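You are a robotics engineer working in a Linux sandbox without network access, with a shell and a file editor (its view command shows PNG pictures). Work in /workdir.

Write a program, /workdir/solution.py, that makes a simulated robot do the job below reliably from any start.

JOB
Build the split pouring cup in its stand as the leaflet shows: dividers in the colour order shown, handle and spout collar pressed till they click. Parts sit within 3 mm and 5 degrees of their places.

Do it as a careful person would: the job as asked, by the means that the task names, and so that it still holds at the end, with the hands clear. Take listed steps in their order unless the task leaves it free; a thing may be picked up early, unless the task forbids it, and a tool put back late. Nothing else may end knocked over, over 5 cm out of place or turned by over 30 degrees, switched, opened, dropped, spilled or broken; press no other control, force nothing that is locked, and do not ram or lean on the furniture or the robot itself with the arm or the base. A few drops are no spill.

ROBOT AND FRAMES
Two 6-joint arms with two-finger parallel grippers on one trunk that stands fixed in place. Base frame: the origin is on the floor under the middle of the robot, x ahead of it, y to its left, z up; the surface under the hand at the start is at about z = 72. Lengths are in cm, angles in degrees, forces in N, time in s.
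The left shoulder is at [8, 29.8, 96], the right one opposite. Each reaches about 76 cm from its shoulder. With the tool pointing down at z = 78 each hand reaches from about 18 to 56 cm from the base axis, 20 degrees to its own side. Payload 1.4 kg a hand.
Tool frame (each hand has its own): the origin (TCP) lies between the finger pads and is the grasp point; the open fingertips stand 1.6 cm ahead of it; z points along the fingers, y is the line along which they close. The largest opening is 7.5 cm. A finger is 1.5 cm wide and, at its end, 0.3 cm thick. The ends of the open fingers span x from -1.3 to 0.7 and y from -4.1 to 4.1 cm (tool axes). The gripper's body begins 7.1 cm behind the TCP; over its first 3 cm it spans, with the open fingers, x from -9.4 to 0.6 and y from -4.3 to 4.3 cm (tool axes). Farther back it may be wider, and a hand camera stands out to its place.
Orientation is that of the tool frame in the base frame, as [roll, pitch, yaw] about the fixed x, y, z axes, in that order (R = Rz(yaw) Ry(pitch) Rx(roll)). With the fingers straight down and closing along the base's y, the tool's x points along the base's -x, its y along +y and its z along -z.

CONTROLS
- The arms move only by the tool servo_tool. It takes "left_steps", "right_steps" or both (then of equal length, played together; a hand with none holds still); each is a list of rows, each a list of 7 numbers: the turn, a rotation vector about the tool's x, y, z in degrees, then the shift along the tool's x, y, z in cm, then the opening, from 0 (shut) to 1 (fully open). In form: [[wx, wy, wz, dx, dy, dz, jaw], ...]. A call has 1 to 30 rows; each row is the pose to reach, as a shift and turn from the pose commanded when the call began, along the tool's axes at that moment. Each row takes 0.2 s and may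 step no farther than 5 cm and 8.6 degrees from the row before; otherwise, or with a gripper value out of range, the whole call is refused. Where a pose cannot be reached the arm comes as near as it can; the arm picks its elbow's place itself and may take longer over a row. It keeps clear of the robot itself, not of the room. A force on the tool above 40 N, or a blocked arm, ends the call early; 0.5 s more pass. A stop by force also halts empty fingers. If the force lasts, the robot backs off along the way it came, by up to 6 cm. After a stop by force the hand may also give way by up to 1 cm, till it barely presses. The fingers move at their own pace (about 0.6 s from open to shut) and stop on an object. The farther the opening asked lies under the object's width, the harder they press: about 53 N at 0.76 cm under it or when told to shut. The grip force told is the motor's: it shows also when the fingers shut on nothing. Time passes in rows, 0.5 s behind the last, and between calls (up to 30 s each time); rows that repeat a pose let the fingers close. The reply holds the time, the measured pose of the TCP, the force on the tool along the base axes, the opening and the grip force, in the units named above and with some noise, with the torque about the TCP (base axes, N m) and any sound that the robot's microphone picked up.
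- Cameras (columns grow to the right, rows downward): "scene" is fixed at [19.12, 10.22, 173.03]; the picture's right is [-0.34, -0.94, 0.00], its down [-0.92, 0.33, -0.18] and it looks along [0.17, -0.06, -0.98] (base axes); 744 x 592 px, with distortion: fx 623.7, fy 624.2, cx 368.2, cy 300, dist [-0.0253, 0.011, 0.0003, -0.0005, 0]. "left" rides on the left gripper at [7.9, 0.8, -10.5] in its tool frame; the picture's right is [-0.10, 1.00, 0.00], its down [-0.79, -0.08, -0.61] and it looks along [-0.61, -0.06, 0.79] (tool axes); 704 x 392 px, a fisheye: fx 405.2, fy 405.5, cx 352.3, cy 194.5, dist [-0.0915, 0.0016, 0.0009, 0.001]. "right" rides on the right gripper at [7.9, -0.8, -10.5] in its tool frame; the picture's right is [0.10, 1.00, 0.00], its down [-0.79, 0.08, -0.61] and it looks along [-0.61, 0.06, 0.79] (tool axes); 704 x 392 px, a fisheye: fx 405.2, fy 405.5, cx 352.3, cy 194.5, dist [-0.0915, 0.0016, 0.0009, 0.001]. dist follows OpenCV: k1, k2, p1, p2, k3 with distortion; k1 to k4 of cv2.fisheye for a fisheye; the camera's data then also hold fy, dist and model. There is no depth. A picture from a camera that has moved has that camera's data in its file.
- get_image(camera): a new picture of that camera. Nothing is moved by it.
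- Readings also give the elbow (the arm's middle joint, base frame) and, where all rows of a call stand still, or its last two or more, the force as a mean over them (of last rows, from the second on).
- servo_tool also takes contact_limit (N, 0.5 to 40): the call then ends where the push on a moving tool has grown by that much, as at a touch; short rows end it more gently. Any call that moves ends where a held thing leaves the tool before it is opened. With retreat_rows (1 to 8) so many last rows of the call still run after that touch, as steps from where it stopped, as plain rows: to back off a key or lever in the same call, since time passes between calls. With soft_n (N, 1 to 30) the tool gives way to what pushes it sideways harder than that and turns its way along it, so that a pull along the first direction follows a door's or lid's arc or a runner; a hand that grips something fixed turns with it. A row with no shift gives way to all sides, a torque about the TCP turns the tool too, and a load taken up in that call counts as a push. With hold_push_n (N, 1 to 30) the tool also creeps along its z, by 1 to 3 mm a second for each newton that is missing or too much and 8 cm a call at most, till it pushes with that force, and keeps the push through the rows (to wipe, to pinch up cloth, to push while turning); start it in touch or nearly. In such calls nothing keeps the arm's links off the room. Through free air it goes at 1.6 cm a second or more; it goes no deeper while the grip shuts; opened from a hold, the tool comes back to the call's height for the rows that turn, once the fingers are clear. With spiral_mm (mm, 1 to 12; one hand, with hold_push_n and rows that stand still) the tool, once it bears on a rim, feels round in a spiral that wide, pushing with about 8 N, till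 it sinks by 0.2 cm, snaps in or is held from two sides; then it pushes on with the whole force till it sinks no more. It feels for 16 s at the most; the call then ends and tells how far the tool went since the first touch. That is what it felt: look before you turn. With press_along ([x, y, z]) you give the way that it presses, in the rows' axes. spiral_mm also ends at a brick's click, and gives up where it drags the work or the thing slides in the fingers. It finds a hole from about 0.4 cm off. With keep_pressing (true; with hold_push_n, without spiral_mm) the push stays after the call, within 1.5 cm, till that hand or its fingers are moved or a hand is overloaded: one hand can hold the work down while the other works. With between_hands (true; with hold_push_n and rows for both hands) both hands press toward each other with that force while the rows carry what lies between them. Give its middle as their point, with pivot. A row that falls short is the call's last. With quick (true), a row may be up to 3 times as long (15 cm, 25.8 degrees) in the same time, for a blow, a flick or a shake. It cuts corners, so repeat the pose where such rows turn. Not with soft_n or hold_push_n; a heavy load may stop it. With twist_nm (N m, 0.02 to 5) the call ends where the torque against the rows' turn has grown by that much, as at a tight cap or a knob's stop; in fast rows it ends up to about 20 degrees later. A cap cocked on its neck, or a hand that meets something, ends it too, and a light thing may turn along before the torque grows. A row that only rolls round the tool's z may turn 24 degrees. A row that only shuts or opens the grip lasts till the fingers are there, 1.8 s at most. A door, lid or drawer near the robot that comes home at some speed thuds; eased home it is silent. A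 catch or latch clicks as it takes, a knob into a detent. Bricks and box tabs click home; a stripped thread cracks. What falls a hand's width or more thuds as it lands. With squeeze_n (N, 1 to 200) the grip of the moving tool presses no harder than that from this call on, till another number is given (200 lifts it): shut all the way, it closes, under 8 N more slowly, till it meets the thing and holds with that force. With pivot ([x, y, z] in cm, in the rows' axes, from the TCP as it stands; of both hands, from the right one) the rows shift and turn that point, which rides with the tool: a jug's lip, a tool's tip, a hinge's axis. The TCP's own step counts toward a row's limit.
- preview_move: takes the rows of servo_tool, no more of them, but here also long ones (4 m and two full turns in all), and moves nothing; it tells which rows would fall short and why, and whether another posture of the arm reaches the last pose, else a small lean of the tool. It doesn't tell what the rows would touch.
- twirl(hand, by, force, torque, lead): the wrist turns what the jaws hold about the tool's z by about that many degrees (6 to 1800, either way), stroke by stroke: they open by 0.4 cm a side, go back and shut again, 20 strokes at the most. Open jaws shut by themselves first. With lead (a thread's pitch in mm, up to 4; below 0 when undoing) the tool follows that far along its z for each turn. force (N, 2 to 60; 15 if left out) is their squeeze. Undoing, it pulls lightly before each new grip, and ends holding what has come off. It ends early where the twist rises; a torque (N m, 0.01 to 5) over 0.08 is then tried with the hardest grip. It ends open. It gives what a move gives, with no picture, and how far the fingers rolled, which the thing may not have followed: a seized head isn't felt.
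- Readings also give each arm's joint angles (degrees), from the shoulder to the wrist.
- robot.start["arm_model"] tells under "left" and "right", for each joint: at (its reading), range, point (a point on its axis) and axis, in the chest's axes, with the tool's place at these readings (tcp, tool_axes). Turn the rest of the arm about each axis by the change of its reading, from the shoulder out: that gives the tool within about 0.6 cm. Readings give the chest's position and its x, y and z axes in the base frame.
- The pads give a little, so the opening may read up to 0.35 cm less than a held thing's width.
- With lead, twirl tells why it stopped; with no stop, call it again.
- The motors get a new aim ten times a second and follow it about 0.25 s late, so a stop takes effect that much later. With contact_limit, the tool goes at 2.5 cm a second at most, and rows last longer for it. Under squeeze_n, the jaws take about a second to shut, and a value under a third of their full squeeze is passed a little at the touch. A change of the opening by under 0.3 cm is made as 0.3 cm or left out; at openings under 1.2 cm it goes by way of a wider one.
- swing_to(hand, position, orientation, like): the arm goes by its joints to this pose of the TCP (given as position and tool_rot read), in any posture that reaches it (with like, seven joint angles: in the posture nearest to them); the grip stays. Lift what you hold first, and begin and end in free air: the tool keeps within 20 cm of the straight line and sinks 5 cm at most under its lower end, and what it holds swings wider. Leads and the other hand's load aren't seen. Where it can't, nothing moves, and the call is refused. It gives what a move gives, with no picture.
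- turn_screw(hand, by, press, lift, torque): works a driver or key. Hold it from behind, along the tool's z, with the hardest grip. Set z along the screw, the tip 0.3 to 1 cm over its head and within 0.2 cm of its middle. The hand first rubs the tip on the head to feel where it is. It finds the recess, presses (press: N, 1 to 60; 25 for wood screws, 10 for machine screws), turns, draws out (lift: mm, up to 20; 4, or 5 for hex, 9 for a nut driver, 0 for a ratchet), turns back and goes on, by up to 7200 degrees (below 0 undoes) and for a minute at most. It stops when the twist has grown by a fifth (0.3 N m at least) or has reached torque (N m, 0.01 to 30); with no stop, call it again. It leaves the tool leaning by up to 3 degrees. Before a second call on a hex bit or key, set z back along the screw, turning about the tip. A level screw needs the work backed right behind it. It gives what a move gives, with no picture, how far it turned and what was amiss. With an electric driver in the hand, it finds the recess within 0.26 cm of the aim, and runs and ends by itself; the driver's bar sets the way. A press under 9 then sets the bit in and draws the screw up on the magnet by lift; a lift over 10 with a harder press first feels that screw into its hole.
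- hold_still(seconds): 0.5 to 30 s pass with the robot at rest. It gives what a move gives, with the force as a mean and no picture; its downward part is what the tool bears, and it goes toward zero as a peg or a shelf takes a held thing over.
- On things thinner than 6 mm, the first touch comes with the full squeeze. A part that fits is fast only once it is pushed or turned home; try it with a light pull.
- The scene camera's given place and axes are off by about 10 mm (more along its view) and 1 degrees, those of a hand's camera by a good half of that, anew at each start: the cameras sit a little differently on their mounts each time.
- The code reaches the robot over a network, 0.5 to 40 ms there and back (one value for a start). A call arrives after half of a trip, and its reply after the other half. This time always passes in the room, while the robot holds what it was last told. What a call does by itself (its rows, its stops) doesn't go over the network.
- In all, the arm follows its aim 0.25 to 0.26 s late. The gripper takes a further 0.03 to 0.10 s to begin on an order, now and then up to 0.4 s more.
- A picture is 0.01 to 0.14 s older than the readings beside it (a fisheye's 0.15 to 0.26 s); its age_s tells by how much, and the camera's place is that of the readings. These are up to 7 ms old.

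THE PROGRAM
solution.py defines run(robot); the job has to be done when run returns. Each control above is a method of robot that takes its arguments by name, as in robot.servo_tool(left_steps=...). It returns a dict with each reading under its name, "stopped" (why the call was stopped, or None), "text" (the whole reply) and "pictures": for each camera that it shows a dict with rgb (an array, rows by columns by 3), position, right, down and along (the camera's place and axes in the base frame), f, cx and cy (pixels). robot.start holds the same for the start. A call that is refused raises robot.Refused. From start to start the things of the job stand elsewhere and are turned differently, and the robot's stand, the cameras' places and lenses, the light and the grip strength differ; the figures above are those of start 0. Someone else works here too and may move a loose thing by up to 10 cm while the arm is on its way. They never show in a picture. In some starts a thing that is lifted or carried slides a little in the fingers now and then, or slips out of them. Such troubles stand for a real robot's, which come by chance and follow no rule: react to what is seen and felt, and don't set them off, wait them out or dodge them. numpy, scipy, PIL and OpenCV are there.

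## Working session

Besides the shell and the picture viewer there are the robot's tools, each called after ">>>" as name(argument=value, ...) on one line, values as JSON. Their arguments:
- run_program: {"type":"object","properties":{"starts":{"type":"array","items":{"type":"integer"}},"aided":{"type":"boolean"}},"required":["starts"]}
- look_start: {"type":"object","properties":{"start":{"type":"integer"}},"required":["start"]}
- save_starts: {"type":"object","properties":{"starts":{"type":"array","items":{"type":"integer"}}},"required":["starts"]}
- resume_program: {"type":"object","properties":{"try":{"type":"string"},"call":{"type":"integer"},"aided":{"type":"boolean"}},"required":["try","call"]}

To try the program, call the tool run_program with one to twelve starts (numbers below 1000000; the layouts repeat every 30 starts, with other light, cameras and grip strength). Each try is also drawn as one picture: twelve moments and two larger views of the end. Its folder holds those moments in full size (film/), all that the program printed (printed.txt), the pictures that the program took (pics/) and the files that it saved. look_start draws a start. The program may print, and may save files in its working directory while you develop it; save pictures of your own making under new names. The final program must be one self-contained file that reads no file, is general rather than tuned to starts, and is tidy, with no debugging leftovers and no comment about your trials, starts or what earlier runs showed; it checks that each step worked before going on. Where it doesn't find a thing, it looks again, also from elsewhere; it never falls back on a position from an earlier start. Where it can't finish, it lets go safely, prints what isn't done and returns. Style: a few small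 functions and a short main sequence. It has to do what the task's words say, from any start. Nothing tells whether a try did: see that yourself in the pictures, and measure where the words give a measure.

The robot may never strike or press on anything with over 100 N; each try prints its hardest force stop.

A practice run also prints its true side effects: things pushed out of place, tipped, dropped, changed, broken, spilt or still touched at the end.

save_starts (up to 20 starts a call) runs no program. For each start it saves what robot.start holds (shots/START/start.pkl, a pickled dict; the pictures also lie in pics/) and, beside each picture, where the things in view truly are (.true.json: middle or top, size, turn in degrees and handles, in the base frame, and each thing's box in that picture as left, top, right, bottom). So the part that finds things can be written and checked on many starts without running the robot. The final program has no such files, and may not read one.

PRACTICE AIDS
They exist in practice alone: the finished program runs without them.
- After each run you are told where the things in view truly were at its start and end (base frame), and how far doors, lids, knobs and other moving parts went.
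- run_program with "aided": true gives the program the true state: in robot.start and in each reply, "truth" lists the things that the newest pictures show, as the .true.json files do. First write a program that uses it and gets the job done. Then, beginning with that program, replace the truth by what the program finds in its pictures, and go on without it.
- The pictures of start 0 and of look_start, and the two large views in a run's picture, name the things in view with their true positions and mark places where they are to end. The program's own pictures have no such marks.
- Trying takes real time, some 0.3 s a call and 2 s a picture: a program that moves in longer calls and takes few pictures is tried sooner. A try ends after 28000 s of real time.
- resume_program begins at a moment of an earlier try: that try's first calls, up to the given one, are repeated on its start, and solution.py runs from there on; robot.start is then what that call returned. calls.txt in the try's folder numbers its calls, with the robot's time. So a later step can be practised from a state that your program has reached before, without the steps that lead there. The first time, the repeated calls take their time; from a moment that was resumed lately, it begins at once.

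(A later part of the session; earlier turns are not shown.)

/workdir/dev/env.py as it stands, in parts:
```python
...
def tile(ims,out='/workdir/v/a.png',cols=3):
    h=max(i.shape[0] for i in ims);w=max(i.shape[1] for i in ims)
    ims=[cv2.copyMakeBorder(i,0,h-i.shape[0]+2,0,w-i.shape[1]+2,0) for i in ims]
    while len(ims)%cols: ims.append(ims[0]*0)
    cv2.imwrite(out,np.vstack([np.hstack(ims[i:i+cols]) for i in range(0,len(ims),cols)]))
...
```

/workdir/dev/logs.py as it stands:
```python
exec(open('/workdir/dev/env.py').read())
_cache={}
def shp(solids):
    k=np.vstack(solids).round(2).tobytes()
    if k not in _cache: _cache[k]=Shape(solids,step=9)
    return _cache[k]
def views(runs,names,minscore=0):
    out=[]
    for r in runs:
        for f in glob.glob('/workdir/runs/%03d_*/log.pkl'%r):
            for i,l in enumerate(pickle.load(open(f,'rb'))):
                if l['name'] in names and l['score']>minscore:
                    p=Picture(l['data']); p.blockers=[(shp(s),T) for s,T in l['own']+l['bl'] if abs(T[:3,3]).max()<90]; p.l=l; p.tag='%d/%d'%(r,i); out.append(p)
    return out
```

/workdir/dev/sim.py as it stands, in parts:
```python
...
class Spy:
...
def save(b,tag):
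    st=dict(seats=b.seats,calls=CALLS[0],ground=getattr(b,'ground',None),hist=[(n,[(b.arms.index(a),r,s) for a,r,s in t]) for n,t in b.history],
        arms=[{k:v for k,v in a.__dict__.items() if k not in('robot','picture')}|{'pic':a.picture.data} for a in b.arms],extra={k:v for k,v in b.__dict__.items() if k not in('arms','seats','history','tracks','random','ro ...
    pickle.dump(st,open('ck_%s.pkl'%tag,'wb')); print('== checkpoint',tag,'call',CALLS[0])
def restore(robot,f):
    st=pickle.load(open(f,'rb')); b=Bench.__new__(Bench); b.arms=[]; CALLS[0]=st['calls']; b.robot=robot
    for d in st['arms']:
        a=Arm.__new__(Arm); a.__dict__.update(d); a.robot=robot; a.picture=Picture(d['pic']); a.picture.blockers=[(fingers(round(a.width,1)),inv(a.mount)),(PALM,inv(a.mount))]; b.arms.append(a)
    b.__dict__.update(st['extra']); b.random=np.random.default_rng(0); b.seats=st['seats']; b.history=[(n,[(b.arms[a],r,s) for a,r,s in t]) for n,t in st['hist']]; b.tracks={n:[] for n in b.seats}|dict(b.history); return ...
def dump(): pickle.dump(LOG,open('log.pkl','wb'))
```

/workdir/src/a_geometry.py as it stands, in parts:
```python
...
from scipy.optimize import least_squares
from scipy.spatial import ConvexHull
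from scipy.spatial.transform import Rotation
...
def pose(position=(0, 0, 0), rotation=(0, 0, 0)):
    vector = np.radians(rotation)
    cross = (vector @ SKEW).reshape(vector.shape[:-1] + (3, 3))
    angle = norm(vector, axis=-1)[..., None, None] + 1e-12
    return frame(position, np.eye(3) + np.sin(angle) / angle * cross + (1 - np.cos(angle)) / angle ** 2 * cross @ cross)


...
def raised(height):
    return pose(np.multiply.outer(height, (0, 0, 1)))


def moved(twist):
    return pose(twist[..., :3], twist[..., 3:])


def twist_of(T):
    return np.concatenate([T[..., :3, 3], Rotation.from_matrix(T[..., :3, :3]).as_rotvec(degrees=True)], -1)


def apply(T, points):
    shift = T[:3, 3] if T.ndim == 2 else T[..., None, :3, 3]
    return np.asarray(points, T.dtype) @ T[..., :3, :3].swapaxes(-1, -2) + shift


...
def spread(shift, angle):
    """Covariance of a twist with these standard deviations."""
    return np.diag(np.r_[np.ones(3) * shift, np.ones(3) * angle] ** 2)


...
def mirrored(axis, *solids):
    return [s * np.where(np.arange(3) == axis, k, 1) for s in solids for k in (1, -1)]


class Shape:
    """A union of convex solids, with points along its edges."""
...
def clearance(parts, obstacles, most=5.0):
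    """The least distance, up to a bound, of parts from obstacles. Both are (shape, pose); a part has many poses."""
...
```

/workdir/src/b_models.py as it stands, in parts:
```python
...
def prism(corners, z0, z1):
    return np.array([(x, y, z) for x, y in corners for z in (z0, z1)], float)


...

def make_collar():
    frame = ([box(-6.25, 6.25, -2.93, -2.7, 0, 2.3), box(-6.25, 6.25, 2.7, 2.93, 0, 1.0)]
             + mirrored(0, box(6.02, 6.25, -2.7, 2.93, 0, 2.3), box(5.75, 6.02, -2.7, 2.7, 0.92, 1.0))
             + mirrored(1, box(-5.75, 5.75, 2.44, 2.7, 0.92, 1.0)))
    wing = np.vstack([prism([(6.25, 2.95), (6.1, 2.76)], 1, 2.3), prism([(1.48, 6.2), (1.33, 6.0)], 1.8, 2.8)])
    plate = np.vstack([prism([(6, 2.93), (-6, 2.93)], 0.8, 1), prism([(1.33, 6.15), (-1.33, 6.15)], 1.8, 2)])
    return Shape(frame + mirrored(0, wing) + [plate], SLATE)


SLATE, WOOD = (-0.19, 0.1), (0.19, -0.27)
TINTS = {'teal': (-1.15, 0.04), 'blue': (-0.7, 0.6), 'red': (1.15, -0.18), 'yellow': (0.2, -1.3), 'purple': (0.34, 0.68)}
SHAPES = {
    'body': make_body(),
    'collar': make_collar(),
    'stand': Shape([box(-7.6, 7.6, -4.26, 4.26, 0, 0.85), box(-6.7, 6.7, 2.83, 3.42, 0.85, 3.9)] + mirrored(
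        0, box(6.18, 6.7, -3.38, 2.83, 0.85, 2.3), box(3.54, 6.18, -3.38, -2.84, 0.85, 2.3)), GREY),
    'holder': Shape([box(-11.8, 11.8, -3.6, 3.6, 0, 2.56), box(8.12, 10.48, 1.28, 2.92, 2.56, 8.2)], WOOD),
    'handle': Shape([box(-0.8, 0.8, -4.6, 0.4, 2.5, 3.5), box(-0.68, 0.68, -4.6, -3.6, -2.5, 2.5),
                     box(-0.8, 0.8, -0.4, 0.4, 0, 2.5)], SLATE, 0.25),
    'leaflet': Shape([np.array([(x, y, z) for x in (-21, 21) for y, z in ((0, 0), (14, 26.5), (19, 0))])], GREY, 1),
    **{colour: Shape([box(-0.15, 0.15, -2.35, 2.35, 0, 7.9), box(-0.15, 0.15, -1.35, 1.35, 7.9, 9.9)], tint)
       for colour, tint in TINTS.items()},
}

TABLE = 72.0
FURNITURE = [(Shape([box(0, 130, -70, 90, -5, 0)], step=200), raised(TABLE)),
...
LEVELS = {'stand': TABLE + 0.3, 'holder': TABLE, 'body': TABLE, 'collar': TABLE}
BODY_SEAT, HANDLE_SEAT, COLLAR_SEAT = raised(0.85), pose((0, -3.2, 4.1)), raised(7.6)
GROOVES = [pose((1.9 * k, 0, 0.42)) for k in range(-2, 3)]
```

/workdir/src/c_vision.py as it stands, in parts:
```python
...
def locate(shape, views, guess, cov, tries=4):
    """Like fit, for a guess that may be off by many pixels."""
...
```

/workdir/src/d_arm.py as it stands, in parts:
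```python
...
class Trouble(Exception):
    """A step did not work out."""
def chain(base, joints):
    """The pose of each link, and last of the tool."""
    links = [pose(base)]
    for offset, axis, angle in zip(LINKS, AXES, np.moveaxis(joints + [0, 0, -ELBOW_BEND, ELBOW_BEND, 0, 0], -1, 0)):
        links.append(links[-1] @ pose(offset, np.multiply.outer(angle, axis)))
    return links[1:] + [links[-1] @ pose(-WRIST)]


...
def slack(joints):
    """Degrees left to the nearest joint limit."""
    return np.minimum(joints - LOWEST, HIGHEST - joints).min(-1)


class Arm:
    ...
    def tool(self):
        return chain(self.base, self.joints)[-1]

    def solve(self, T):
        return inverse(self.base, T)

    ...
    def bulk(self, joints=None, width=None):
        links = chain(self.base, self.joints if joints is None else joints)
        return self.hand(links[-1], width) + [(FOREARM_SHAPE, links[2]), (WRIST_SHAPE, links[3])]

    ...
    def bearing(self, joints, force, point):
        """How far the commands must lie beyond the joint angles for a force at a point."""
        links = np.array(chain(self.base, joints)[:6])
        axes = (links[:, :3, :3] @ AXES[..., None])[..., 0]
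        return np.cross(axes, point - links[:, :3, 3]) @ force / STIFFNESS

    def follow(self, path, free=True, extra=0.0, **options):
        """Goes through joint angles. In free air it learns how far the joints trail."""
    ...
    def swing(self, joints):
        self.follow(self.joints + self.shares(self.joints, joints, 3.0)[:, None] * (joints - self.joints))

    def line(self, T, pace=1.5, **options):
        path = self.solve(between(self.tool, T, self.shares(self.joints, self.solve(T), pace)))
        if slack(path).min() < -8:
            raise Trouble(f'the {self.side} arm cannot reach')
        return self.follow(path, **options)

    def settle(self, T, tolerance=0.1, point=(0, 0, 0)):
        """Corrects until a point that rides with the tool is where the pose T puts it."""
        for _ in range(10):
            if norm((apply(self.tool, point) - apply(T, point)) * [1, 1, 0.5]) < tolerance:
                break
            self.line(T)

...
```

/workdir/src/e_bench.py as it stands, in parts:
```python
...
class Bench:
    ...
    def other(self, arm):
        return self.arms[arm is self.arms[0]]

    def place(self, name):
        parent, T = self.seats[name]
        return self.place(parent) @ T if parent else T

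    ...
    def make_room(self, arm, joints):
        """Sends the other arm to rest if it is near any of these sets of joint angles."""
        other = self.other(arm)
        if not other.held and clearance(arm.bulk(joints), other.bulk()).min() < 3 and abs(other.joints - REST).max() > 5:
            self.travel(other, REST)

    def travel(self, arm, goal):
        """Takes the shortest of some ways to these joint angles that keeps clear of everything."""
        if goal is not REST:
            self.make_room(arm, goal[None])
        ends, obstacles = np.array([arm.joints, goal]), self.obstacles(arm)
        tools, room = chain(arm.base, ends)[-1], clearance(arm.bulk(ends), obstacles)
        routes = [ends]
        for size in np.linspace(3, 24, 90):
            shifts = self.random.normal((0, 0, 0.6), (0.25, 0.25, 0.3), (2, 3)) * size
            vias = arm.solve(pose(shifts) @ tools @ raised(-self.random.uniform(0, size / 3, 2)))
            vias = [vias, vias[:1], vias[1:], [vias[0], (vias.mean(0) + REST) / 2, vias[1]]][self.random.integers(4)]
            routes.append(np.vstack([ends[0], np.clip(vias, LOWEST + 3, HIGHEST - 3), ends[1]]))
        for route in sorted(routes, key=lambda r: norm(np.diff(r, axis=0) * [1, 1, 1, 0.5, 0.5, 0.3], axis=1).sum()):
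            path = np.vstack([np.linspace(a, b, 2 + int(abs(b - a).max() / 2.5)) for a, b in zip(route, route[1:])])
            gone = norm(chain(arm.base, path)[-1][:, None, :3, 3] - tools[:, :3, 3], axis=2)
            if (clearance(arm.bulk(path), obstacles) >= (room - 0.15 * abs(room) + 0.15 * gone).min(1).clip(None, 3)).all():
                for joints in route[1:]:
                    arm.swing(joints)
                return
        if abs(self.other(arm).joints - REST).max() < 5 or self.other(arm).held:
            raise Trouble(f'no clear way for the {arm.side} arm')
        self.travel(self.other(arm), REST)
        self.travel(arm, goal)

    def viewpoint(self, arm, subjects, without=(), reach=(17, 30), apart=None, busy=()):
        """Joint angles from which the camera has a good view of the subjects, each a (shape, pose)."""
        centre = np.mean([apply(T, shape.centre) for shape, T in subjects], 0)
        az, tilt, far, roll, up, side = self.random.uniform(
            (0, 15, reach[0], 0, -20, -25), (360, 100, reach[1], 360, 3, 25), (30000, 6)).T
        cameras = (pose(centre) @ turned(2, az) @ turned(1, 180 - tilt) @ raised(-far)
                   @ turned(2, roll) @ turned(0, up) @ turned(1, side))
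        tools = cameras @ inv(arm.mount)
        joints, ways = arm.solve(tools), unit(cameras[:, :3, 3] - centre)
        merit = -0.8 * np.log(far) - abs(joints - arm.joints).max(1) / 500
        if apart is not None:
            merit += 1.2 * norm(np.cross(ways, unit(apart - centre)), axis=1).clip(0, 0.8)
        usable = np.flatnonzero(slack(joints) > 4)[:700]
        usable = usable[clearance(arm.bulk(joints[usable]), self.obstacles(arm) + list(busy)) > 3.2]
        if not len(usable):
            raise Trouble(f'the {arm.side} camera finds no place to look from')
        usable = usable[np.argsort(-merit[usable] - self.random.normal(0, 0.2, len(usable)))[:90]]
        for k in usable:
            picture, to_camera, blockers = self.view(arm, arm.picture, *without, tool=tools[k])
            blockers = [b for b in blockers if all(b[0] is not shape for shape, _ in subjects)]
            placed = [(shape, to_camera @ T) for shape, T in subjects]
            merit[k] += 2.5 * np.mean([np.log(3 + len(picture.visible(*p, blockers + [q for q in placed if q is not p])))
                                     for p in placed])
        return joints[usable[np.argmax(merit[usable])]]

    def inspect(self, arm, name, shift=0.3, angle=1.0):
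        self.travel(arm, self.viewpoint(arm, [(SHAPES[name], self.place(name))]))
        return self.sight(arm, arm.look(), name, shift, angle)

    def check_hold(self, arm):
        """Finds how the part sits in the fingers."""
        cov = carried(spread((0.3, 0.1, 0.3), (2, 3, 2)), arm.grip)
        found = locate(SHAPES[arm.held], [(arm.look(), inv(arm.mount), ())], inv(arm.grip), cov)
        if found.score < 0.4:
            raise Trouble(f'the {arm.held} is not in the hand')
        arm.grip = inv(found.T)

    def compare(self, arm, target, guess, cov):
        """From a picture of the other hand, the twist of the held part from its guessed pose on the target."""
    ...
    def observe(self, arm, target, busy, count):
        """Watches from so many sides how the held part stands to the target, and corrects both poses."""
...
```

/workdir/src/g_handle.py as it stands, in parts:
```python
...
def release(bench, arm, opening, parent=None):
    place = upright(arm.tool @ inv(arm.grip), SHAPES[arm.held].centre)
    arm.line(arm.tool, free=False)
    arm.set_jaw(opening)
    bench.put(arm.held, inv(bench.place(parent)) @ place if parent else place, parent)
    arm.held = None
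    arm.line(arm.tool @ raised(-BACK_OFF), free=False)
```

View /workdir/v/b.png

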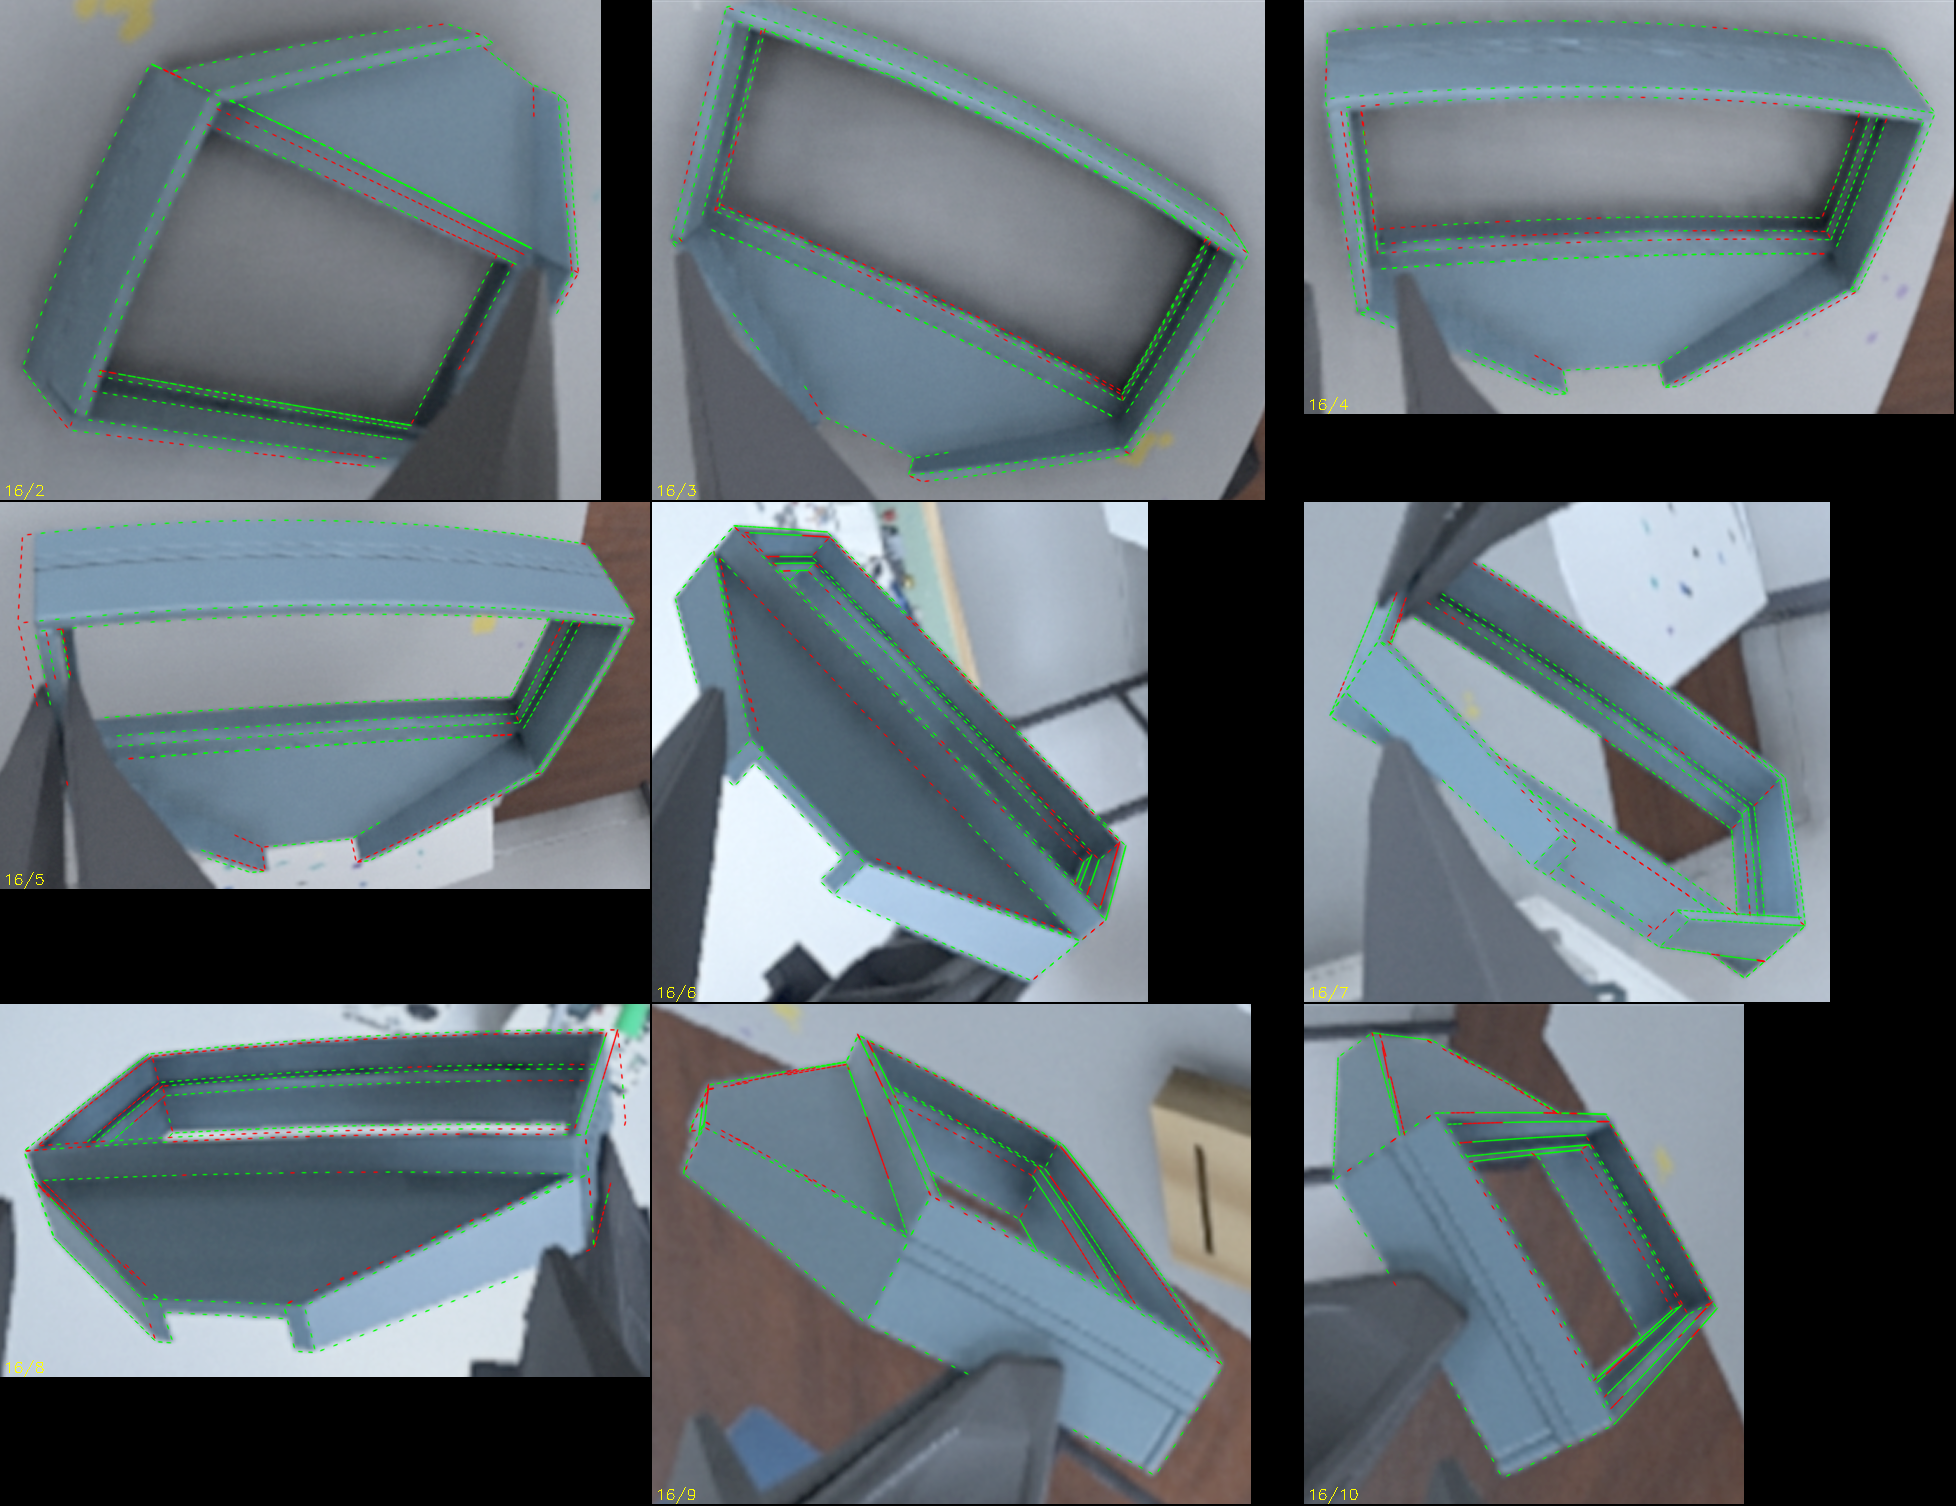

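```bash
cd /workdir; python3 - <<'E'
s=open('src/b_models.py').read()
a=s.index('def make_collar'); b=s.index('SLATE, WOOD')
s=s[:a]+'''def make_collar():
    ring = ([box(-6.25, 6.25, -2.95, -2.73, 0, 2.31), box(-6.25, 6.25, 2.73, 2.95, 0, 1.06)]
            + mirrored(0, box(6.02, 6.25, -2.73, 2.95, 0, 2.31), box(5.74, 6.02, -2.73, 2.73, 0.8, 1.06))
            + mirrored(1, box(-5.74, 5.74, 2.44, 2.73, 0.8, 1.06)))
    wing = np.vstack([prism([(6.25, 2.95), (6.1, 2.77)], 0.8, 2.31), prism([(1.69, 6.1), (1.3, 6.1)], 1.78, 2.79)])
    tray = np.vstack([prism([(6.02, 2.95), (-6.02, 2.95)], 0.8, 1.06), prism([(1.3, 6.1), (-1.3, 6.1)], 1.78, 2.06)])
    return Shape(ring + mirrored(0, wing) + [tray], SLATE)


def bevelled(bevel, *bounds):
    return np.vstack([box(*(bounds + bevel * np.repeat(1 - axis, 2) * np.tile((1, -1), 3))) for axis in np.eye(3)])


def make_handle():
    peg = np.vstack([box(-0.8, 0.8, -0.4, 0.4, 0.3, 2.4), box(-0.62, 0.62, -0.22, 0.22, 0, 0)])
    return Shape([peg, bevelled(0.14, -0.8, 0.8, -4.6, 0.4, 2.4, 3.38),
                  bevelled(0.18, -0.8, 0.8, -4.6, -3.4, -2.6, 2.5)], SLATE, 0.3)


def make_divider(tint):
    plate = np.vstack([box(-0.15, 0.15, -2.35, 2.35, 0.4, 7.9), box(-0.05, 0.05, -1.95, 1.95, 0, 0)])
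    return Shape([plate, box(-0.15, 0.15, -1.3, 1.3, 7.9, 9.9)], tint)


'''+s[b:]
a=s.index("    'handle': Shape("); b=s.index("    'leaflet'")
s=s[:a]+"    'handle': make_handle(),\n"+s[b:]
a=s.index("    **{colour: Shape("); b=s.index("}\n\nTABLE")
s=s[:a]+"    **{colour: make_divider(tint) for colour, tint in TINTS.items()},\n"+s[b:]
s=s.replace("raised(7.6)","raised(7.7)")
open('src/b_models.py','w').write(s)
s=open('src/e_bench.py').read()
s=s.replace("(360, 100, reach[1]","(360, 72, reach[1]")
open('src/e_bench.py','w').write(s)
E
cat > dev/t_rep.py <<'E'
exec(open('/workdir/dev/logs.py').read())
rng=np.random.default_rng(0)
for names in sys.argv[2:]:
    names=list(TINTS) if names=='div' else [names]; E=[];S=[]; out=[]; t=time.time()
    for p in views(eval(sys.argv[1]),names):
        sh=SHAPES[p.l['name']]; cov=p.l['cov']; F=[locate(sh,[(p,np.eye(4),())],p.l['T']@moved(rng.multivariate_normal(np.zeros(6),cov)*.6),cov) for k in range(3)]
        best=max(F,key=lambda f:f.support); e=[norm(apply(f.T,sh.centre)-apply(best.T,sh.centre)) for f in F if f is not best]; E+=e; S.append(best.score)
        if max(e)>.15: out.append('%s:%.2f(%s)'%(p.tag,max(e),','.join('%d'%f.support for f in F)))
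    E=np.array(E); print(names[0],len(S),'score %.2f min %.2f'%(np.mean(S),np.min(S)),'repeat med %.3f p90 %.3f max %.2f'%(np.median(E),np.percentile(E,90),E.max()),'t %.2f'%((time.time()-t)/len(S)/3),*out,flush=True)
E
export OMP_NUM_THREADS=1; (python3 dev/t_rep.py "range(11,17)" handle collar &  python3 dev/t_rep.py "range(11,17)" div; wait)
```

```text
handle 22 score 0.48 min 0.31 repeat med 0.020 p90 0.079 max 0.64 t 0.19 14/40:0.18(90,90,88) 15/5:0.20(104,105,105) 15/7:0.64(101,104,102)
teal 40 score 0.49 min 0.24 repeat med 0.103 p90 0.558 max 1.17 t 0.13 12/10:0.36(30,30,25) 12/11:0.16(27,26,27) 12/12:0.57(32,30,29) 12/20:0.23(12,12,11) 12/21:0.40(21,20,22) 13/0:1.17(23,31,32) 13/1:0.56(35,34,31) 13/2:0.21(29,30,30) 13/11:0.61(42,37,38) 14/0:0.65(28,37,41) 14/1:0.17(35,34,35) 14/9:0.57(41,37,41) 14/10:0.33(36,39,39) 14/11:0.35(34,33,33) 14/15:0.15(54,55,55) 14/19:0.38(38,37,36) 14/22:0.31(63,64,62) 14/26:0.22(50,51,51) 14/27:0.78(22,25,23) 14/28:0.26(40,39,41) 14/29:0.34(32,32,29) 14/33:0.29(60,60,61)
collar 16 score 0.52 min 0.44 repeat med 0.006 p90 0.011 max 0.02 t 0.28
```

```bash
cd /workdir; sed -i 's/pose((0, -3.2, 4.1))/pose((0, -3.2, 4.18))/' src/b_models.py; cat > solution.py <<'E'
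exec(open('/workdir/dev/sim.py').read())
def rel(b,arm,target,seat): return twist_of(inv(b.place(target)@seat)@arm.tool@inv(arm.grip))
def peek(b,arm,target,seat):
    eye=b.other(arm); guess=inv(b.place(target))@arm.tool@inv(arm.grip); keep=dict(b.seats)
    r=b.compare(arm,target,guess,spread(.4,3))
    if r: print('   seen',twist_of(inv(seat)@guess@moved(r[0])),'target tilt',twist_of(inv(keep[target][1])@inv(b.place(keep[target][0]))@eye.tool@b.tracks[target][-1][2]))
    b.seats=keep
def insert(b,arm,target,seat,entry,opening,push=None):
    goal=lambda h: b.place(target)@raised(h)@seat@arm.grip
    tip=lambda: inv(arm.grip)[:3,3]
    b.make_room(arm,arm.solve(goal(np.array([0,entry/2,entry]))))
    b.travel(arm,arm.solve(goal(entry+2.5))); arm.line(goal(entry+.8)); arm.settle(goal(entry+.8),.2,tip())
    b.check_hold(arm)
    busy=arm.bulk(arm.solve(goal(0)))
    b.observe(arm,target,busy,2); print('rel',rel(b,arm,target,seat))
    arm.settle(goal(entry+.4),.07,tip()); print('read',rel(b,arm,target,seat))
    b.observe(arm,target,busy,0); print('rel',rel(b,arm,target,seat))
    arm.settle(goal(entry+.3),.07,tip()); print('read',rel(b,arm,target,seat))
    for h in (entry-.4,entry-1.2,-.6):
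        arm.line(goal(h),free=False); print('down',h,rel(b,arm,target,seat))
    peek(b,arm,target,seat); save(b,'entered')
    q=arm.solve(goal(0)); P=b.place(target)
    for F in (4,8,12,16,20,25):
        arm.follow(np.array([q]*3),free=False,extra=arm.bearing(q,P[:3,:3]@(F*np.array(push[0])),apply(P,push[1])))
        print('F',F,rel(b,arm,target,seat),[l for l in arm.text.split('\n') if 'force' in l and arm.side in l]); peek(b,arm,target,seat)
        if 'click' in arm.text: break
    for s in (.6,.3,0): arm.follow(q[None],free=False,extra=s*arm.bearing(q,P[:3,:3]@(F*np.array(push[0])),apply(P,push[1])))
    peek(b,arm,target,seat)
    release(b,arm,opening,target)
def run(robot):
  try:
    robot=Spy(robot)
    b=restore(robot,'/workdir/runs/014_start25/ck_handle_picked.pkl'); L,R=b.arms
    arm=L if L.held else R; print(arm.side,twist_of(arm.grip))
    insert(b,arm,'body',HANDLE_SEAT,2.4,2.8,((0,.15,-1),(0,-3.2,5)))
    b.travel(arm,REST); b.inspect(b.other(arm),'handle'); save(b,'handle')
  finally: dump()
E
```

```text
(no output)
```

>>> resume_program(try="014_start25", call=293)

```text
start 25: the program crashed; ended at 458 s after 15 calls; force stops 0; side effects: sc handle is still touched; picture: runs/017_start25/film.png
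truly, at the start (base frame, cm): split cup body middle [62.3, 11.1, 76.2], turned -75.0 degrees; blue divider middle [40.2, 13.1, 77.5], turned -116.0 degrees; yellow divider middle [37.1, 6.6, 77.5], turned -116.0 degrees; purple divider middle [35.6, 3.4, 77.5], turned -116.0 degrees; teal divider middle [41.8, 16.3, 77.5], turned -116.0 degrees; red divider middle [38.7, 9.8, 77.5], turned -116.0 degrees; cup handle middle [33.6, -0.9, 78.1], turned -116.0 degrees; spout collar middle [55.1, 26.3, 73.4], turned -56.0 degrees; divider holder middle [37.6, 7.5, 76.1], turned -116.0 degrees; cup stand middle [49.1, -1.0, 74.1], turned -135.0 degrees; yellow painting t-shirt middle [18.7, -33.5, 72.2], its own corners (two of the hem, then the upper outer ends) [[23.3, -61.6, 72.2], [46.8, -38.1, 72.2], [28.4, -7.5, 72.3], [-7.3, -43.2, 72.3]], the middle of its top edge [4.3, -19.2, 72.2], 100% lying open
truly, at the end (base frame, cm): split cup body middle [48.8, -0.6, 77.4], turned -135.0 degrees; blue divider middle [52.0, 1.6, 78.5], turned -135.0 degrees; yellow divider middle [50.6, 0.3, 78.5], turned -135.0 degrees; purple divider middle [49.3, -1.1, 78.5], turned -135.0 degrees; teal divider middle [48.0, -2.4, 78.5], turned -135.0 degrees; red divider middle [46.5, -3.7, 78.5], turned -135.0 degrees; cup handle middle [46.4, 2.8, 82.3], turned -136.0 degrees; spout collar middle [55.1, 26.3, 73.4], turned -56.0 degrees; cup stand middle [49.1, -1.0, 74.1], turned -135.0 degrees; divider holder middle [37.3, 6.7, 76.1], turned -117.0 degrees; split cup leaflet middle [70.8, -7.8, 85.3], turned -137.0 degrees; yellow painting t-shirt middle [18.7, -33.5, 72.2], its own corners (two of the hem, then the upper outer ends) [[23.3, -61.6, 72.2], [46.8, -38.1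, 72.2], [28.4, -7.5, 72.3], [-7.3, -43.2, 72.3]], the middle of its top edge [4.3, -19.2, 72.2], 100% lying open
left [   0.03   -1.78    4.15 -123.35  124.83    9.25]
   f000 handle 82 0.45 [ 0.    0.26 -0.14 -3.88  0.8  -0.48]
Traceback (most recent call last):
  File "solution.py", line 35, in run
    insert(b,arm,'body',HANDLE_SEAT,2.4,2.8,((0,.15,-1),(0,-3.2,5)))
    ~~~~~~^^^^^^^^^^^^^^^^^^^^^^^^^^^^^^^^^^^^^^^^^^^^^^^^^^^^^^^^^^
  File "solution.py", line 15, in insert
    b.observe(arm,target,busy,2); print('rel',rel(b,arm,target,seat))
    ~~~~~~~~~^^^^^^^^^^^^^^^^^^^
  File "/workdir/src/e_bench.py", line 168, in observe
    self.travel(eye, self.viewpoint(eye, subjects, apart=apart, busy=busy))
    ~~~~~~~~~~~^^^^^^^^^^^^^^^^^^^^^^^^^^^^^^^^^^^^^^^^^^^^^^^^^^^^^^^^^^^^
  File "/workdir/src/e_bench.py", line 109, in travel
    raise Trouble(f'no clear way for the {arm.side} arm')
<run_path>.Trouble: no clear way for the right arm
```

View /workdir/runs/017_start25/film.png

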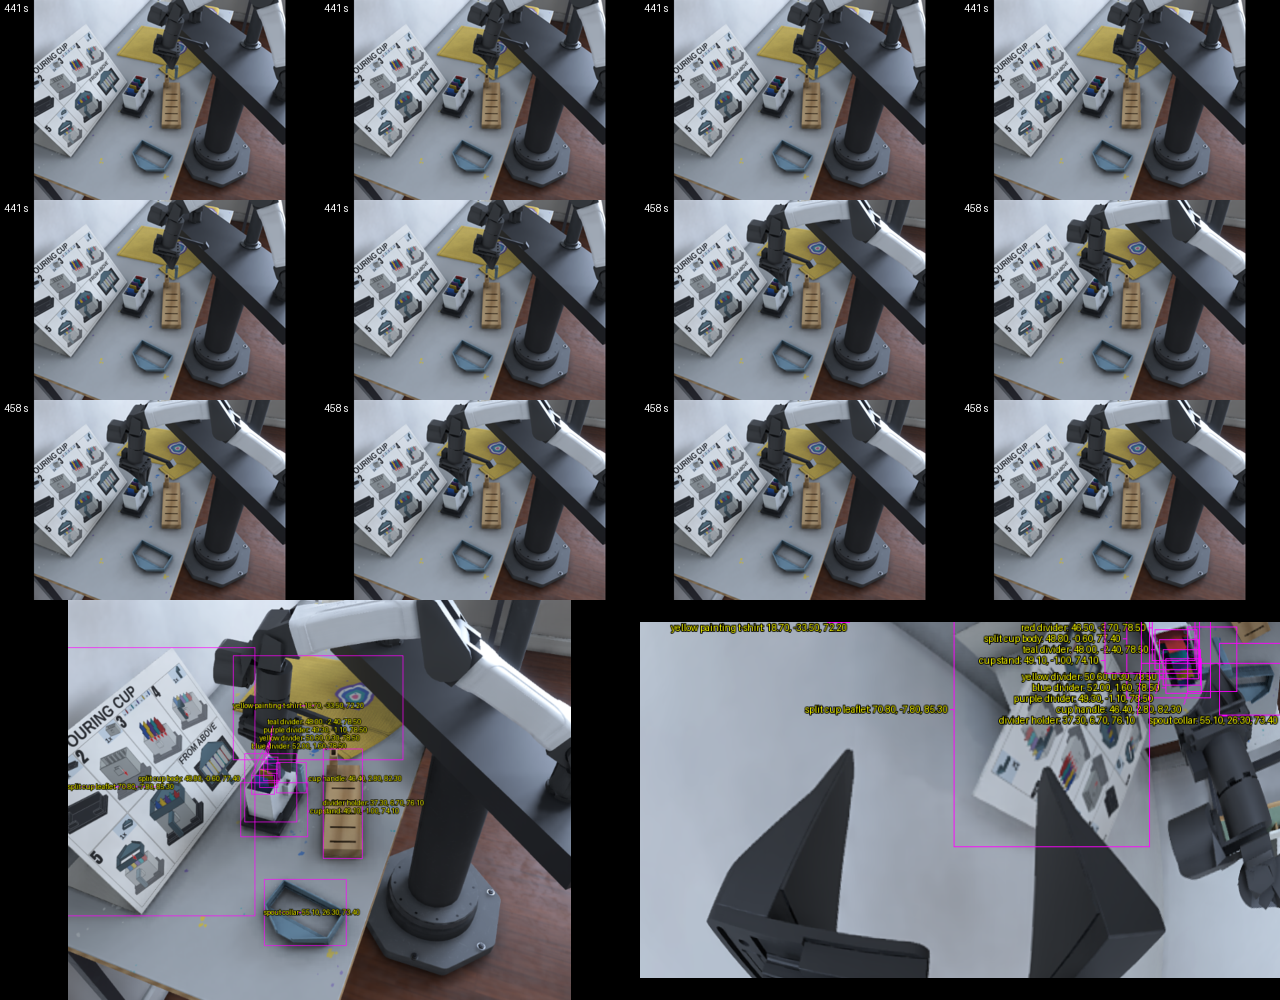

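```bash
cd /workdir; tail -18 runs/017_start25/calls.txt | cut -c1-220; ls runs/017_start25/film
```

```text
291 439.6 s servo_tool
292 441.4 s servo_tool
293 441.4 s get_image
294 442.9 s servo_tool
295 445.4 s servo_tool
296 446.6 s servo_tool
297 447.7 s servo_tool
298 448.8 s servo_tool
299 449.9 s servo_tool
300 451.1 s servo_tool
301 452.2 s servo_tool
302 453.1 s servo_tool
303 454.1 s servo_tool
304 455.0 s servo_tool
305 455.9 s servo_tool
306 456.9 s servo_tool
307 457.8 s servo_tool
308 457.8 s get_image
00_441s.png
01_441s.png
02_441s.png
03_441s.png
04_441s.png
05_441s.png
06_458s.png
07_458s.png
08_458s.png
09_458s.png
10_458s.png
11_458s.png
```

```bash
cd /workdir; python3 - <<'E'
s=open('src/e_bench.py').read()
a=s.index('    def travel'); b=s.index('    def viewpoint')
s=s[:a]+'''    def route(self, arm, goal):
        """A short way to these joint angles that keeps clear of everything, or None."""
        ends, obstacles = np.array([arm.joints, goal]), self.obstacles(arm)
        tools, room = chain(arm.base, ends)[-1], clearance(arm.bulk(ends), obstacles)

        def clear(path):
            gone = norm(chain(arm.base, path)[-1][:, None, :3, 3] - tools[:, :3, 3], axis=2)
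            return clearance(arm.bulk(path), obstacles, 3.0) >= (room - 0.15 * abs(room) + 0.15 * gone).min(1).clip(None, 3)

        size = self.random.uniform(2, 24, (70, 2))
        shifts = self.random.normal((0, 0, 0.6), (0.3, 0.3, 0.35), (70, 2, 3)) * size[..., None]
        near = arm.solve(pose(shifts) @ tools @ raised(-self.random.uniform(0, size / 2))).reshape(-1, 6)
        far = self.random.dirichlet((0.6, 0.6, 0.6), 100) @ [*ends, REST] + self.random.normal(0, 12, (100, 6))
        stops = np.clip(np.vstack([near, far]), LOWEST + 3, HIGHEST - 3)
        stops = np.vstack([ends, stops[clear(stops)]])
        lengths, checked = norm((stops[:, None] - stops) * [1, 1, 1, 0.5, 0.5, 0.3], axis=2) + 12, set()
        for _ in range(500):
            before, way = dijkstra(lengths, indices=1, return_predecessors=True)[1], [0]
            if before[0] < 0:
                return None
            while way[-1] != 1:
                way.append(before[way[-1]])
            for a, b in set(zip(way, way[1:])) - checked:
                checked.add((a, b))
                if not clear(np.linspace(stops[a], stops[b], 2 + int(abs(stops[a] - stops[b]).max() / 2.5))).all():
                    lengths[a, b] = lengths[b, a] = np.inf
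            if np.isfinite(lengths[way[:-1], way[1:]]).all():
                return stops[way[1:]]

    def travel(self, arm, goal):
        if goal is not REST:
            self.make_room(arm, goal[None])
        other, route = self.other(arm), self.route(arm, goal)
        if route is None and goal is not REST and not other.held:
            self.travel(other, REST)
            route = self.route(arm, goal)
        if route is None:
            raise Trouble(f'there is no clear way for the {arm.side} arm')
        for joints in route:
            arm.swing(joints)

'''+s[b:]
open('src/e_bench.py','w').write(s)
s=open('src/a_geometry.py').read()
s=s.replace("from scipy.spatial import ConvexHull","from scipy.sparse.csgraph import dijkstra\nfrom scipy.spatial import ConvexHull")
open('src/a_geometry.py','w').write(s)
E
cat > dev/t_route.py <<'E'
exec(open('/workdir/dev/sim.py').read())
b=restore(None,'/workdir/runs/014_start25/ck_handle_picked.pkl'); L,R=b.arms
print(R.joints,R.tool[:3,3]); g=b.place('body')@raised(3.2)@HANDLE_SEAT@L.grip; L.reading=L.solve(g)-L.offsets; print(L.joints,slack(L.joints))
for k in range(8):
    t=time.time(); q=b.viewpoint(R,[(SHAPES['handle'],L.tool@inv(L.grip)),(SHAPES['body'],b.place('body'))]); t1=time.time(); r=b.route(R,q); print(q,None if r is None else len(r),'%.1f %.1f'%(t1-t,time.time()-t1),clearance(R.bulk(np.array([R.joints,q])),b.obstacles(R)))
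    if r is not None and k>2: R.reading=q-R.offsets
E
OMP_NUM_THREADS=1 python3 dev/t_route.py
```

```text
[ 0.1  -9.95 94.06 65.27  0.17 -0.02] [ 35.63 -29.9  107.58]
[-35.8   55.46  52.53  64.62  -0.06 -10.56] 11.376719459277055
[ 18.99  12.48 118.    23.5    8.36 -36.78] 1 0.2 0.0 [5.   3.65]
[ 25.16  13.6  143.39 -17.49  11.82 -61.93] 1 0.1 0.0 [5.   3.78]
[ 17.53  15.3  130.43  -6.46  33.99 -33.94] 1 0.1 0.0 [5.   3.33]
[ 15.46  10.03 128.5   14.37  27.64 -60.93] 1 0.1 0.0 [5. 5.]
[ 20.62   8.07 134.36   5.36   9.17 -52.54] 1 0.1 0.0 [5. 5.]
[  3.91  26.16 133.76   0.48  48.75 -57.17] 2 0.1 0.0 [5.   3.51]
[  5.82  23.31 127.07  14.34  41.07 -64.59] 1 0.1 0.0 [3.51 4.34]
[ 21.5    2.22 134.6    0.07   2.33 -16.93] 2 0.1 0.0 [4.34 3.58]
```

>>> resume_program(try="014_start25", call=293)

```text
start 25: the program ran to its end; ended at 525 s after 67 calls; force stops 13, the hardest at 111 N; side effects: none; picture: runs/018_start25/film.png
truly, at the start (base frame, cm): split cup body middle [62.3, 11.1, 76.2], turned -75.0 degrees; blue divider middle [40.2, 13.1, 77.5], turned -116.0 degrees; yellow divider middle [37.1, 6.6, 77.5], turned -116.0 degrees; purple divider middle [35.6, 3.4, 77.5], turned -116.0 degrees; teal divider middle [41.8, 16.3, 77.5], turned -116.0 degrees; red divider middle [38.7, 9.8, 77.5], turned -116.0 degrees; cup handle middle [33.6, -0.9, 78.1], turned -116.0 degrees; spout collar middle [55.1, 26.3, 73.4], turned -56.0 degrees; divider holder middle [37.6, 7.5, 76.1], turned -116.0 degrees; cup stand middle [49.1, -1.0, 74.1], turned -135.0 degrees; yellow painting t-shirt middle [18.7, -33.5, 72.2], its own corners (two of the hem, then the upper outer ends) [[23.3, -61.6, 72.2], [46.8, -38.1, 72.2], [28.4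, -7.5, 72.3], [-7.3, -43.2, 72.3]], the middle of its top edge [4.3, -19.2, 72.2], 100% lying open
truly, at the end (base frame, cm): split cup body middle [47.6, 1.2, 78.7], turned -142.0 degrees; blue divider middle [50.8, 3.6, 79.3], turned -142.0 degrees; yellow divider middle [49.3, 2.5, 79.6], turned -142.0 degrees; purple divider middle [47.8, 1.4, 79.9], turned -142.0 degrees; teal divider middle [46.3, 0.2, 80.2], turned -143.0 degrees; red divider middle [44.8, -0.9, 80.5], turned -142.0 degrees; cup handle middle [46.6, 10.9, 72.8], turned -101.0 degrees; spout collar middle [55.1, 26.3, 73.4], turned -56.0 degrees; divider holder middle [35.7, 8.0, 76.1], turned -107.0 degrees; cup stand middle [49.1, -1.0, 74.1], turned -135.0 degrees; yellow painting t-shirt middle [18.7, -33.5, 72.2], its own corners (two of the hem, then the upper outer ends) [[23.3, -61.6, 72.2], [46.8, -38.1, 72.2], [28.4, -7.5, 72.3], [-7.3, -43.2, 72.3]], the middle of its top edge [4.3, -19.2, 72.2], 100% lying open; split cup leaflet middle [70.8, -7.8, 85.3], turned -137.0 degrees
orce on the tool passed its limit at 45 N (the readings are from after the stop); the commanded pose is now the measured one
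F 20 [  8.96   0.34   5.01   2.63 -16.82  -4.79] ['left_contact_force: [-1.2, 0.7, 3.0]', 'left_grip_force: 58.7', 'stopped in row 6 (left hand): the force on the tool passed its limit at 45 N (the readings are from after the stop); the commanded pose is now the measured one']
   f017 body 89 0.63 [-1.26 -0.29  0.61  0.08  0.01  0.7 ]
   f018 handle 10 0.07 [-0.06  1.2   0.29  0.85 -0.52  2.56]
   <347> stops so far: 9, the hardest at 49 N
   <347> stopped in row 6 (left hand): the force on the tool passed its limit at 48 N (the readings are from after the stop); the commanded pose is now the measured one
F 25 [  9.33  -0.06   4.96   2.03 -18.77  -4.36] ['left_contact_force: [-0.9, 1.4, 4.6]', 'left_grip_force: 59.1', 'stopped in row 6 (left hand): the force on the tool passed its limit at 48 N (the readings are from after the stop); the commanded pose is now the measured one']
   f019 body 68 0.58 [-1.21 -0.2   0.5   0.37  0.4   0.68]
   f020 handle 10 0.06 [-0.17  1.57  0.5   2.5  -0.37  1.86]
   <349> stops so far: 10, the hardest at 49 N
   <349> stopped in row 6 (left hand): the force on the tool passed its limit at 46 N (the readings are from after the stop); the commanded pose is now the measured one
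   <350> stops so far: 11, the hardest at 49 N
   <350> stopped in row 6 (left hand): the force on the tool passed its limit at 47 N (the readings are from after the stop); the commanded pose is now the measured one
   <351> stops so far: 12, the hardest at 49 N
   <351> stopped in row 7 (left hand): the force on the tool passed its limit at 44 N (the readings are from after the stop); the commanded pose is now the measured one
   f021 body 76 0.42 [-1.15 -0.02  0.36  0.62  0.67  0.71]
   f022 handle 21 0.16 [-0.11  0.26 -0.42 -0.75 -0.23 -1.54]
   <353> stops so far: 12, the hardest at 49 N
   <354> stops so far: 13, the hardest at 111 N
   <354> stopped in row 1 (left hand): the force on the tool passed its limit at 111 N (the readings are from after the stop); the commanded pose is now the measured one
   <355> stops so far: 13, the hardest at 111 N
   <356> stops so far: 13, the hardest at 111 N
   <357> stops so far: 13, the hardest at 111 N
   <358> stops so far: 13, the hardest at 111 N
   <359> stops so far: 13, the hardest at 111 N
   f023 handle 18 0.07 [ 1.21  0.47 -0.81  0.12 -0.95  0.11]
== checkpoint handle call 360
```

```bash
cd /workdir; head -50 runs/018_start25/printed.txt | cut -c1-230
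```

```text
left [   0.03   -1.78    4.15 -123.35  124.83    9.25]
   f000 handle 75 0.41 [ 0.    0.4   0.06 -1.49  0.31 -0.06]
   f001 body 148 0.70 [ 0.33 -0.35 -0.11 -0.06  0.15  0.61]
   f002 handle 98 0.48 [-0.37 -0.04  0.18 -3.23  1.37 -0.31]
   f003 body 156 0.65 [-0.07  0.08  0.08  0.24 -0.26  0.12]
   f004 handle 81 0.43 [-0.15 -0.02  0.24 -3.71 -0.21 -0.83]
rel [-0.22  0.61  4.39 -3.59  0.83 -0.61]
read [-0.04  0.33  3.81  1.06  0.06  0.08]
   f005 body 125 0.66 [-1.3  -0.51  0.21  0.37  0.09  1.35]
   f006 handle 82 0.46 [-0.16  0.32  0.42 -0.38  0.14 -0.24]
rel [-0.17  0.6   4.17  0.81  0.02 -0.02]
read [-0.02  0.38  3.48  1.11  0.01 -0.02]
   <333> stops so far: 1, the hardest at 41 N
   <333> stopped in row 3 (left hand): the force on the tool passed its limit at 41 N (the readings are from after the stop); the commanded pose is now the measured one
down 2.0 [-0.14  0.83  4.89  2.52  0.19  0.07]
   <334> stops so far: 2, the hardest at 43 N
   <334> stopped in row 6 (left hand): the force on the tool passed its limit at 43 N (the readings are from after the stop); the commanded pose is now the measured one
down 1.2 [-0.05  0.83  4.9   2.52  0.19 -0.03]
   <335> stops so far: 3, the hardest at 47 N
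   <335> stopped in row 6 (left hand): the force on the tool passed its limit at 47 N (the readings are from after the stop); the commanded pose is now the measured one
down -0.6 [-0.08  0.74  4.74  2.53  0.18 -0.03]
   f007 body 136 0.55 [-1.52 -0.52  0.9   0.48 -0.02  1.28]
   f008 handle 64 0.44 [-0.19  0.01 -0.48 -0.38  1.51 -0.34]
   seen [-0.27  0.77  4.26  2.14  1.7  -0.33] target tilt [-1.44 -0.57  0.84  0.44 -0.07  1.32]
== checkpoint entered call 336
   <337> stops so far: 4, the hardest at 47 N
   <337> stopped in row 5 (left hand): the force on the tool passed its limit at 47 N (the readings are from after the stop); the commanded pose is now the measured one
F 4 [ 7.07  1.17  4.81  3.39 -8.92 -5.28] ['left_contact_force: [-1.6, 0.9, 4.5]', 'left_grip_force: 59.0', 'stopped in row 5 (left hand): the force on the tool passed its limit at 47 N (the readings are from after the stop); the 
   f009 body 93 0.61 [-1.5  -0.59  0.88  0.37  0.44  1.24]
   f010 handle 27 0.17 [-0.31 -0.32  0.51  1.44 -0.45 -0.94]
   <339> stops so far: 5, the hardest at 47 N
   <339> stopped in row 6 (left hand): the force on the tool passed its limit at 47 N (the readings are from after the stop); the commanded pose is now the measured one
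F 8 [  7.54   0.99   4.85   3.36 -11.03  -5.72] ['left_contact_force: [0.4, -0.4, 3.7]', 'left_grip_force: 58.7', 'stopped in row 6 (left hand): the force on the tool passed its limit at 47 N (the readings are from after the stop)
   f011 body 90 0.58 [-1.46 -0.52  0.86  0.31  0.41  1.09]
   f012 handle 19 0.12 [-0.22 -0.06  0.72 -4.27 -1.56 -0.66]
   <341> stops so far: 6, the hardest at 49 N
   <341> stopped in row 6 (left hand): the force on the tool passed its limit at 49 N (the readings are from after the stop); the commanded pose is now the measured one
F 12 [  7.92   0.76   4.66   2.96 -13.02  -5.14] ['left_contact_force: [-2.5, 1.6, 4.1]', 'left_grip_force: 59.0', 'stopped in row 6 (left hand): the force on the tool passed its limit at 49 N (the readings are from after the stop
   f013 body 80 0.58 [-1.4  -0.4   0.79  0.41  0.42  0.98]
   f014 handle 14 0.10 [-0.2   0.21  0.93 -5.3  -0.8  -0.98]
   <343> stops so far: 7, the hardest at 49 N
   <343> stopped in row 6 (left hand): the force on the tool passed its limit at 45 N (the readings are from after the stop); the commanded pose is now the measured one
F 16 [  8.4    0.63   4.97   2.94 -14.69  -5.06] ['left_contact_force: [-0.9, 0.2, 3.0]', 'left_grip_force: 58.9', 'stopped in row 6 (left hand): the force on the tool passed its limit at 45 N (the readings are from after the stop
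   f015 body 92 0.64 [-1.3  -0.36  0.7   0.17 -0.09  0.76]
   f016 handle 15 0.10 [ 0.06  0.87  0.62  1.46 -0.21  1.75]
   <345> stops so far: 8, the hardest at 49 N
   <345> stopped in row 6 (left hand): the force on the tool passed its limit at 45 N (the readings are from after the stop); the commanded pose is now the measured one
F 20 [  8.96   0.34   5.01   2.63 -16.82  -4.79] ['left_contact_force: [-1.2, 0.7, 3.0]', 'left_grip_force: 58.7', 'stopped in row 6 (left hand): the force on the tool passed its limit at 45 N (the readings are from after the stop
   f017 body 89 0.63 [-1.26 -0.29  0.61  0.08  0.01  0.7 ]
   f018 handle 10 0.07 [-0.06  1.2   0.29  0.85 -0.52  2.56]
```

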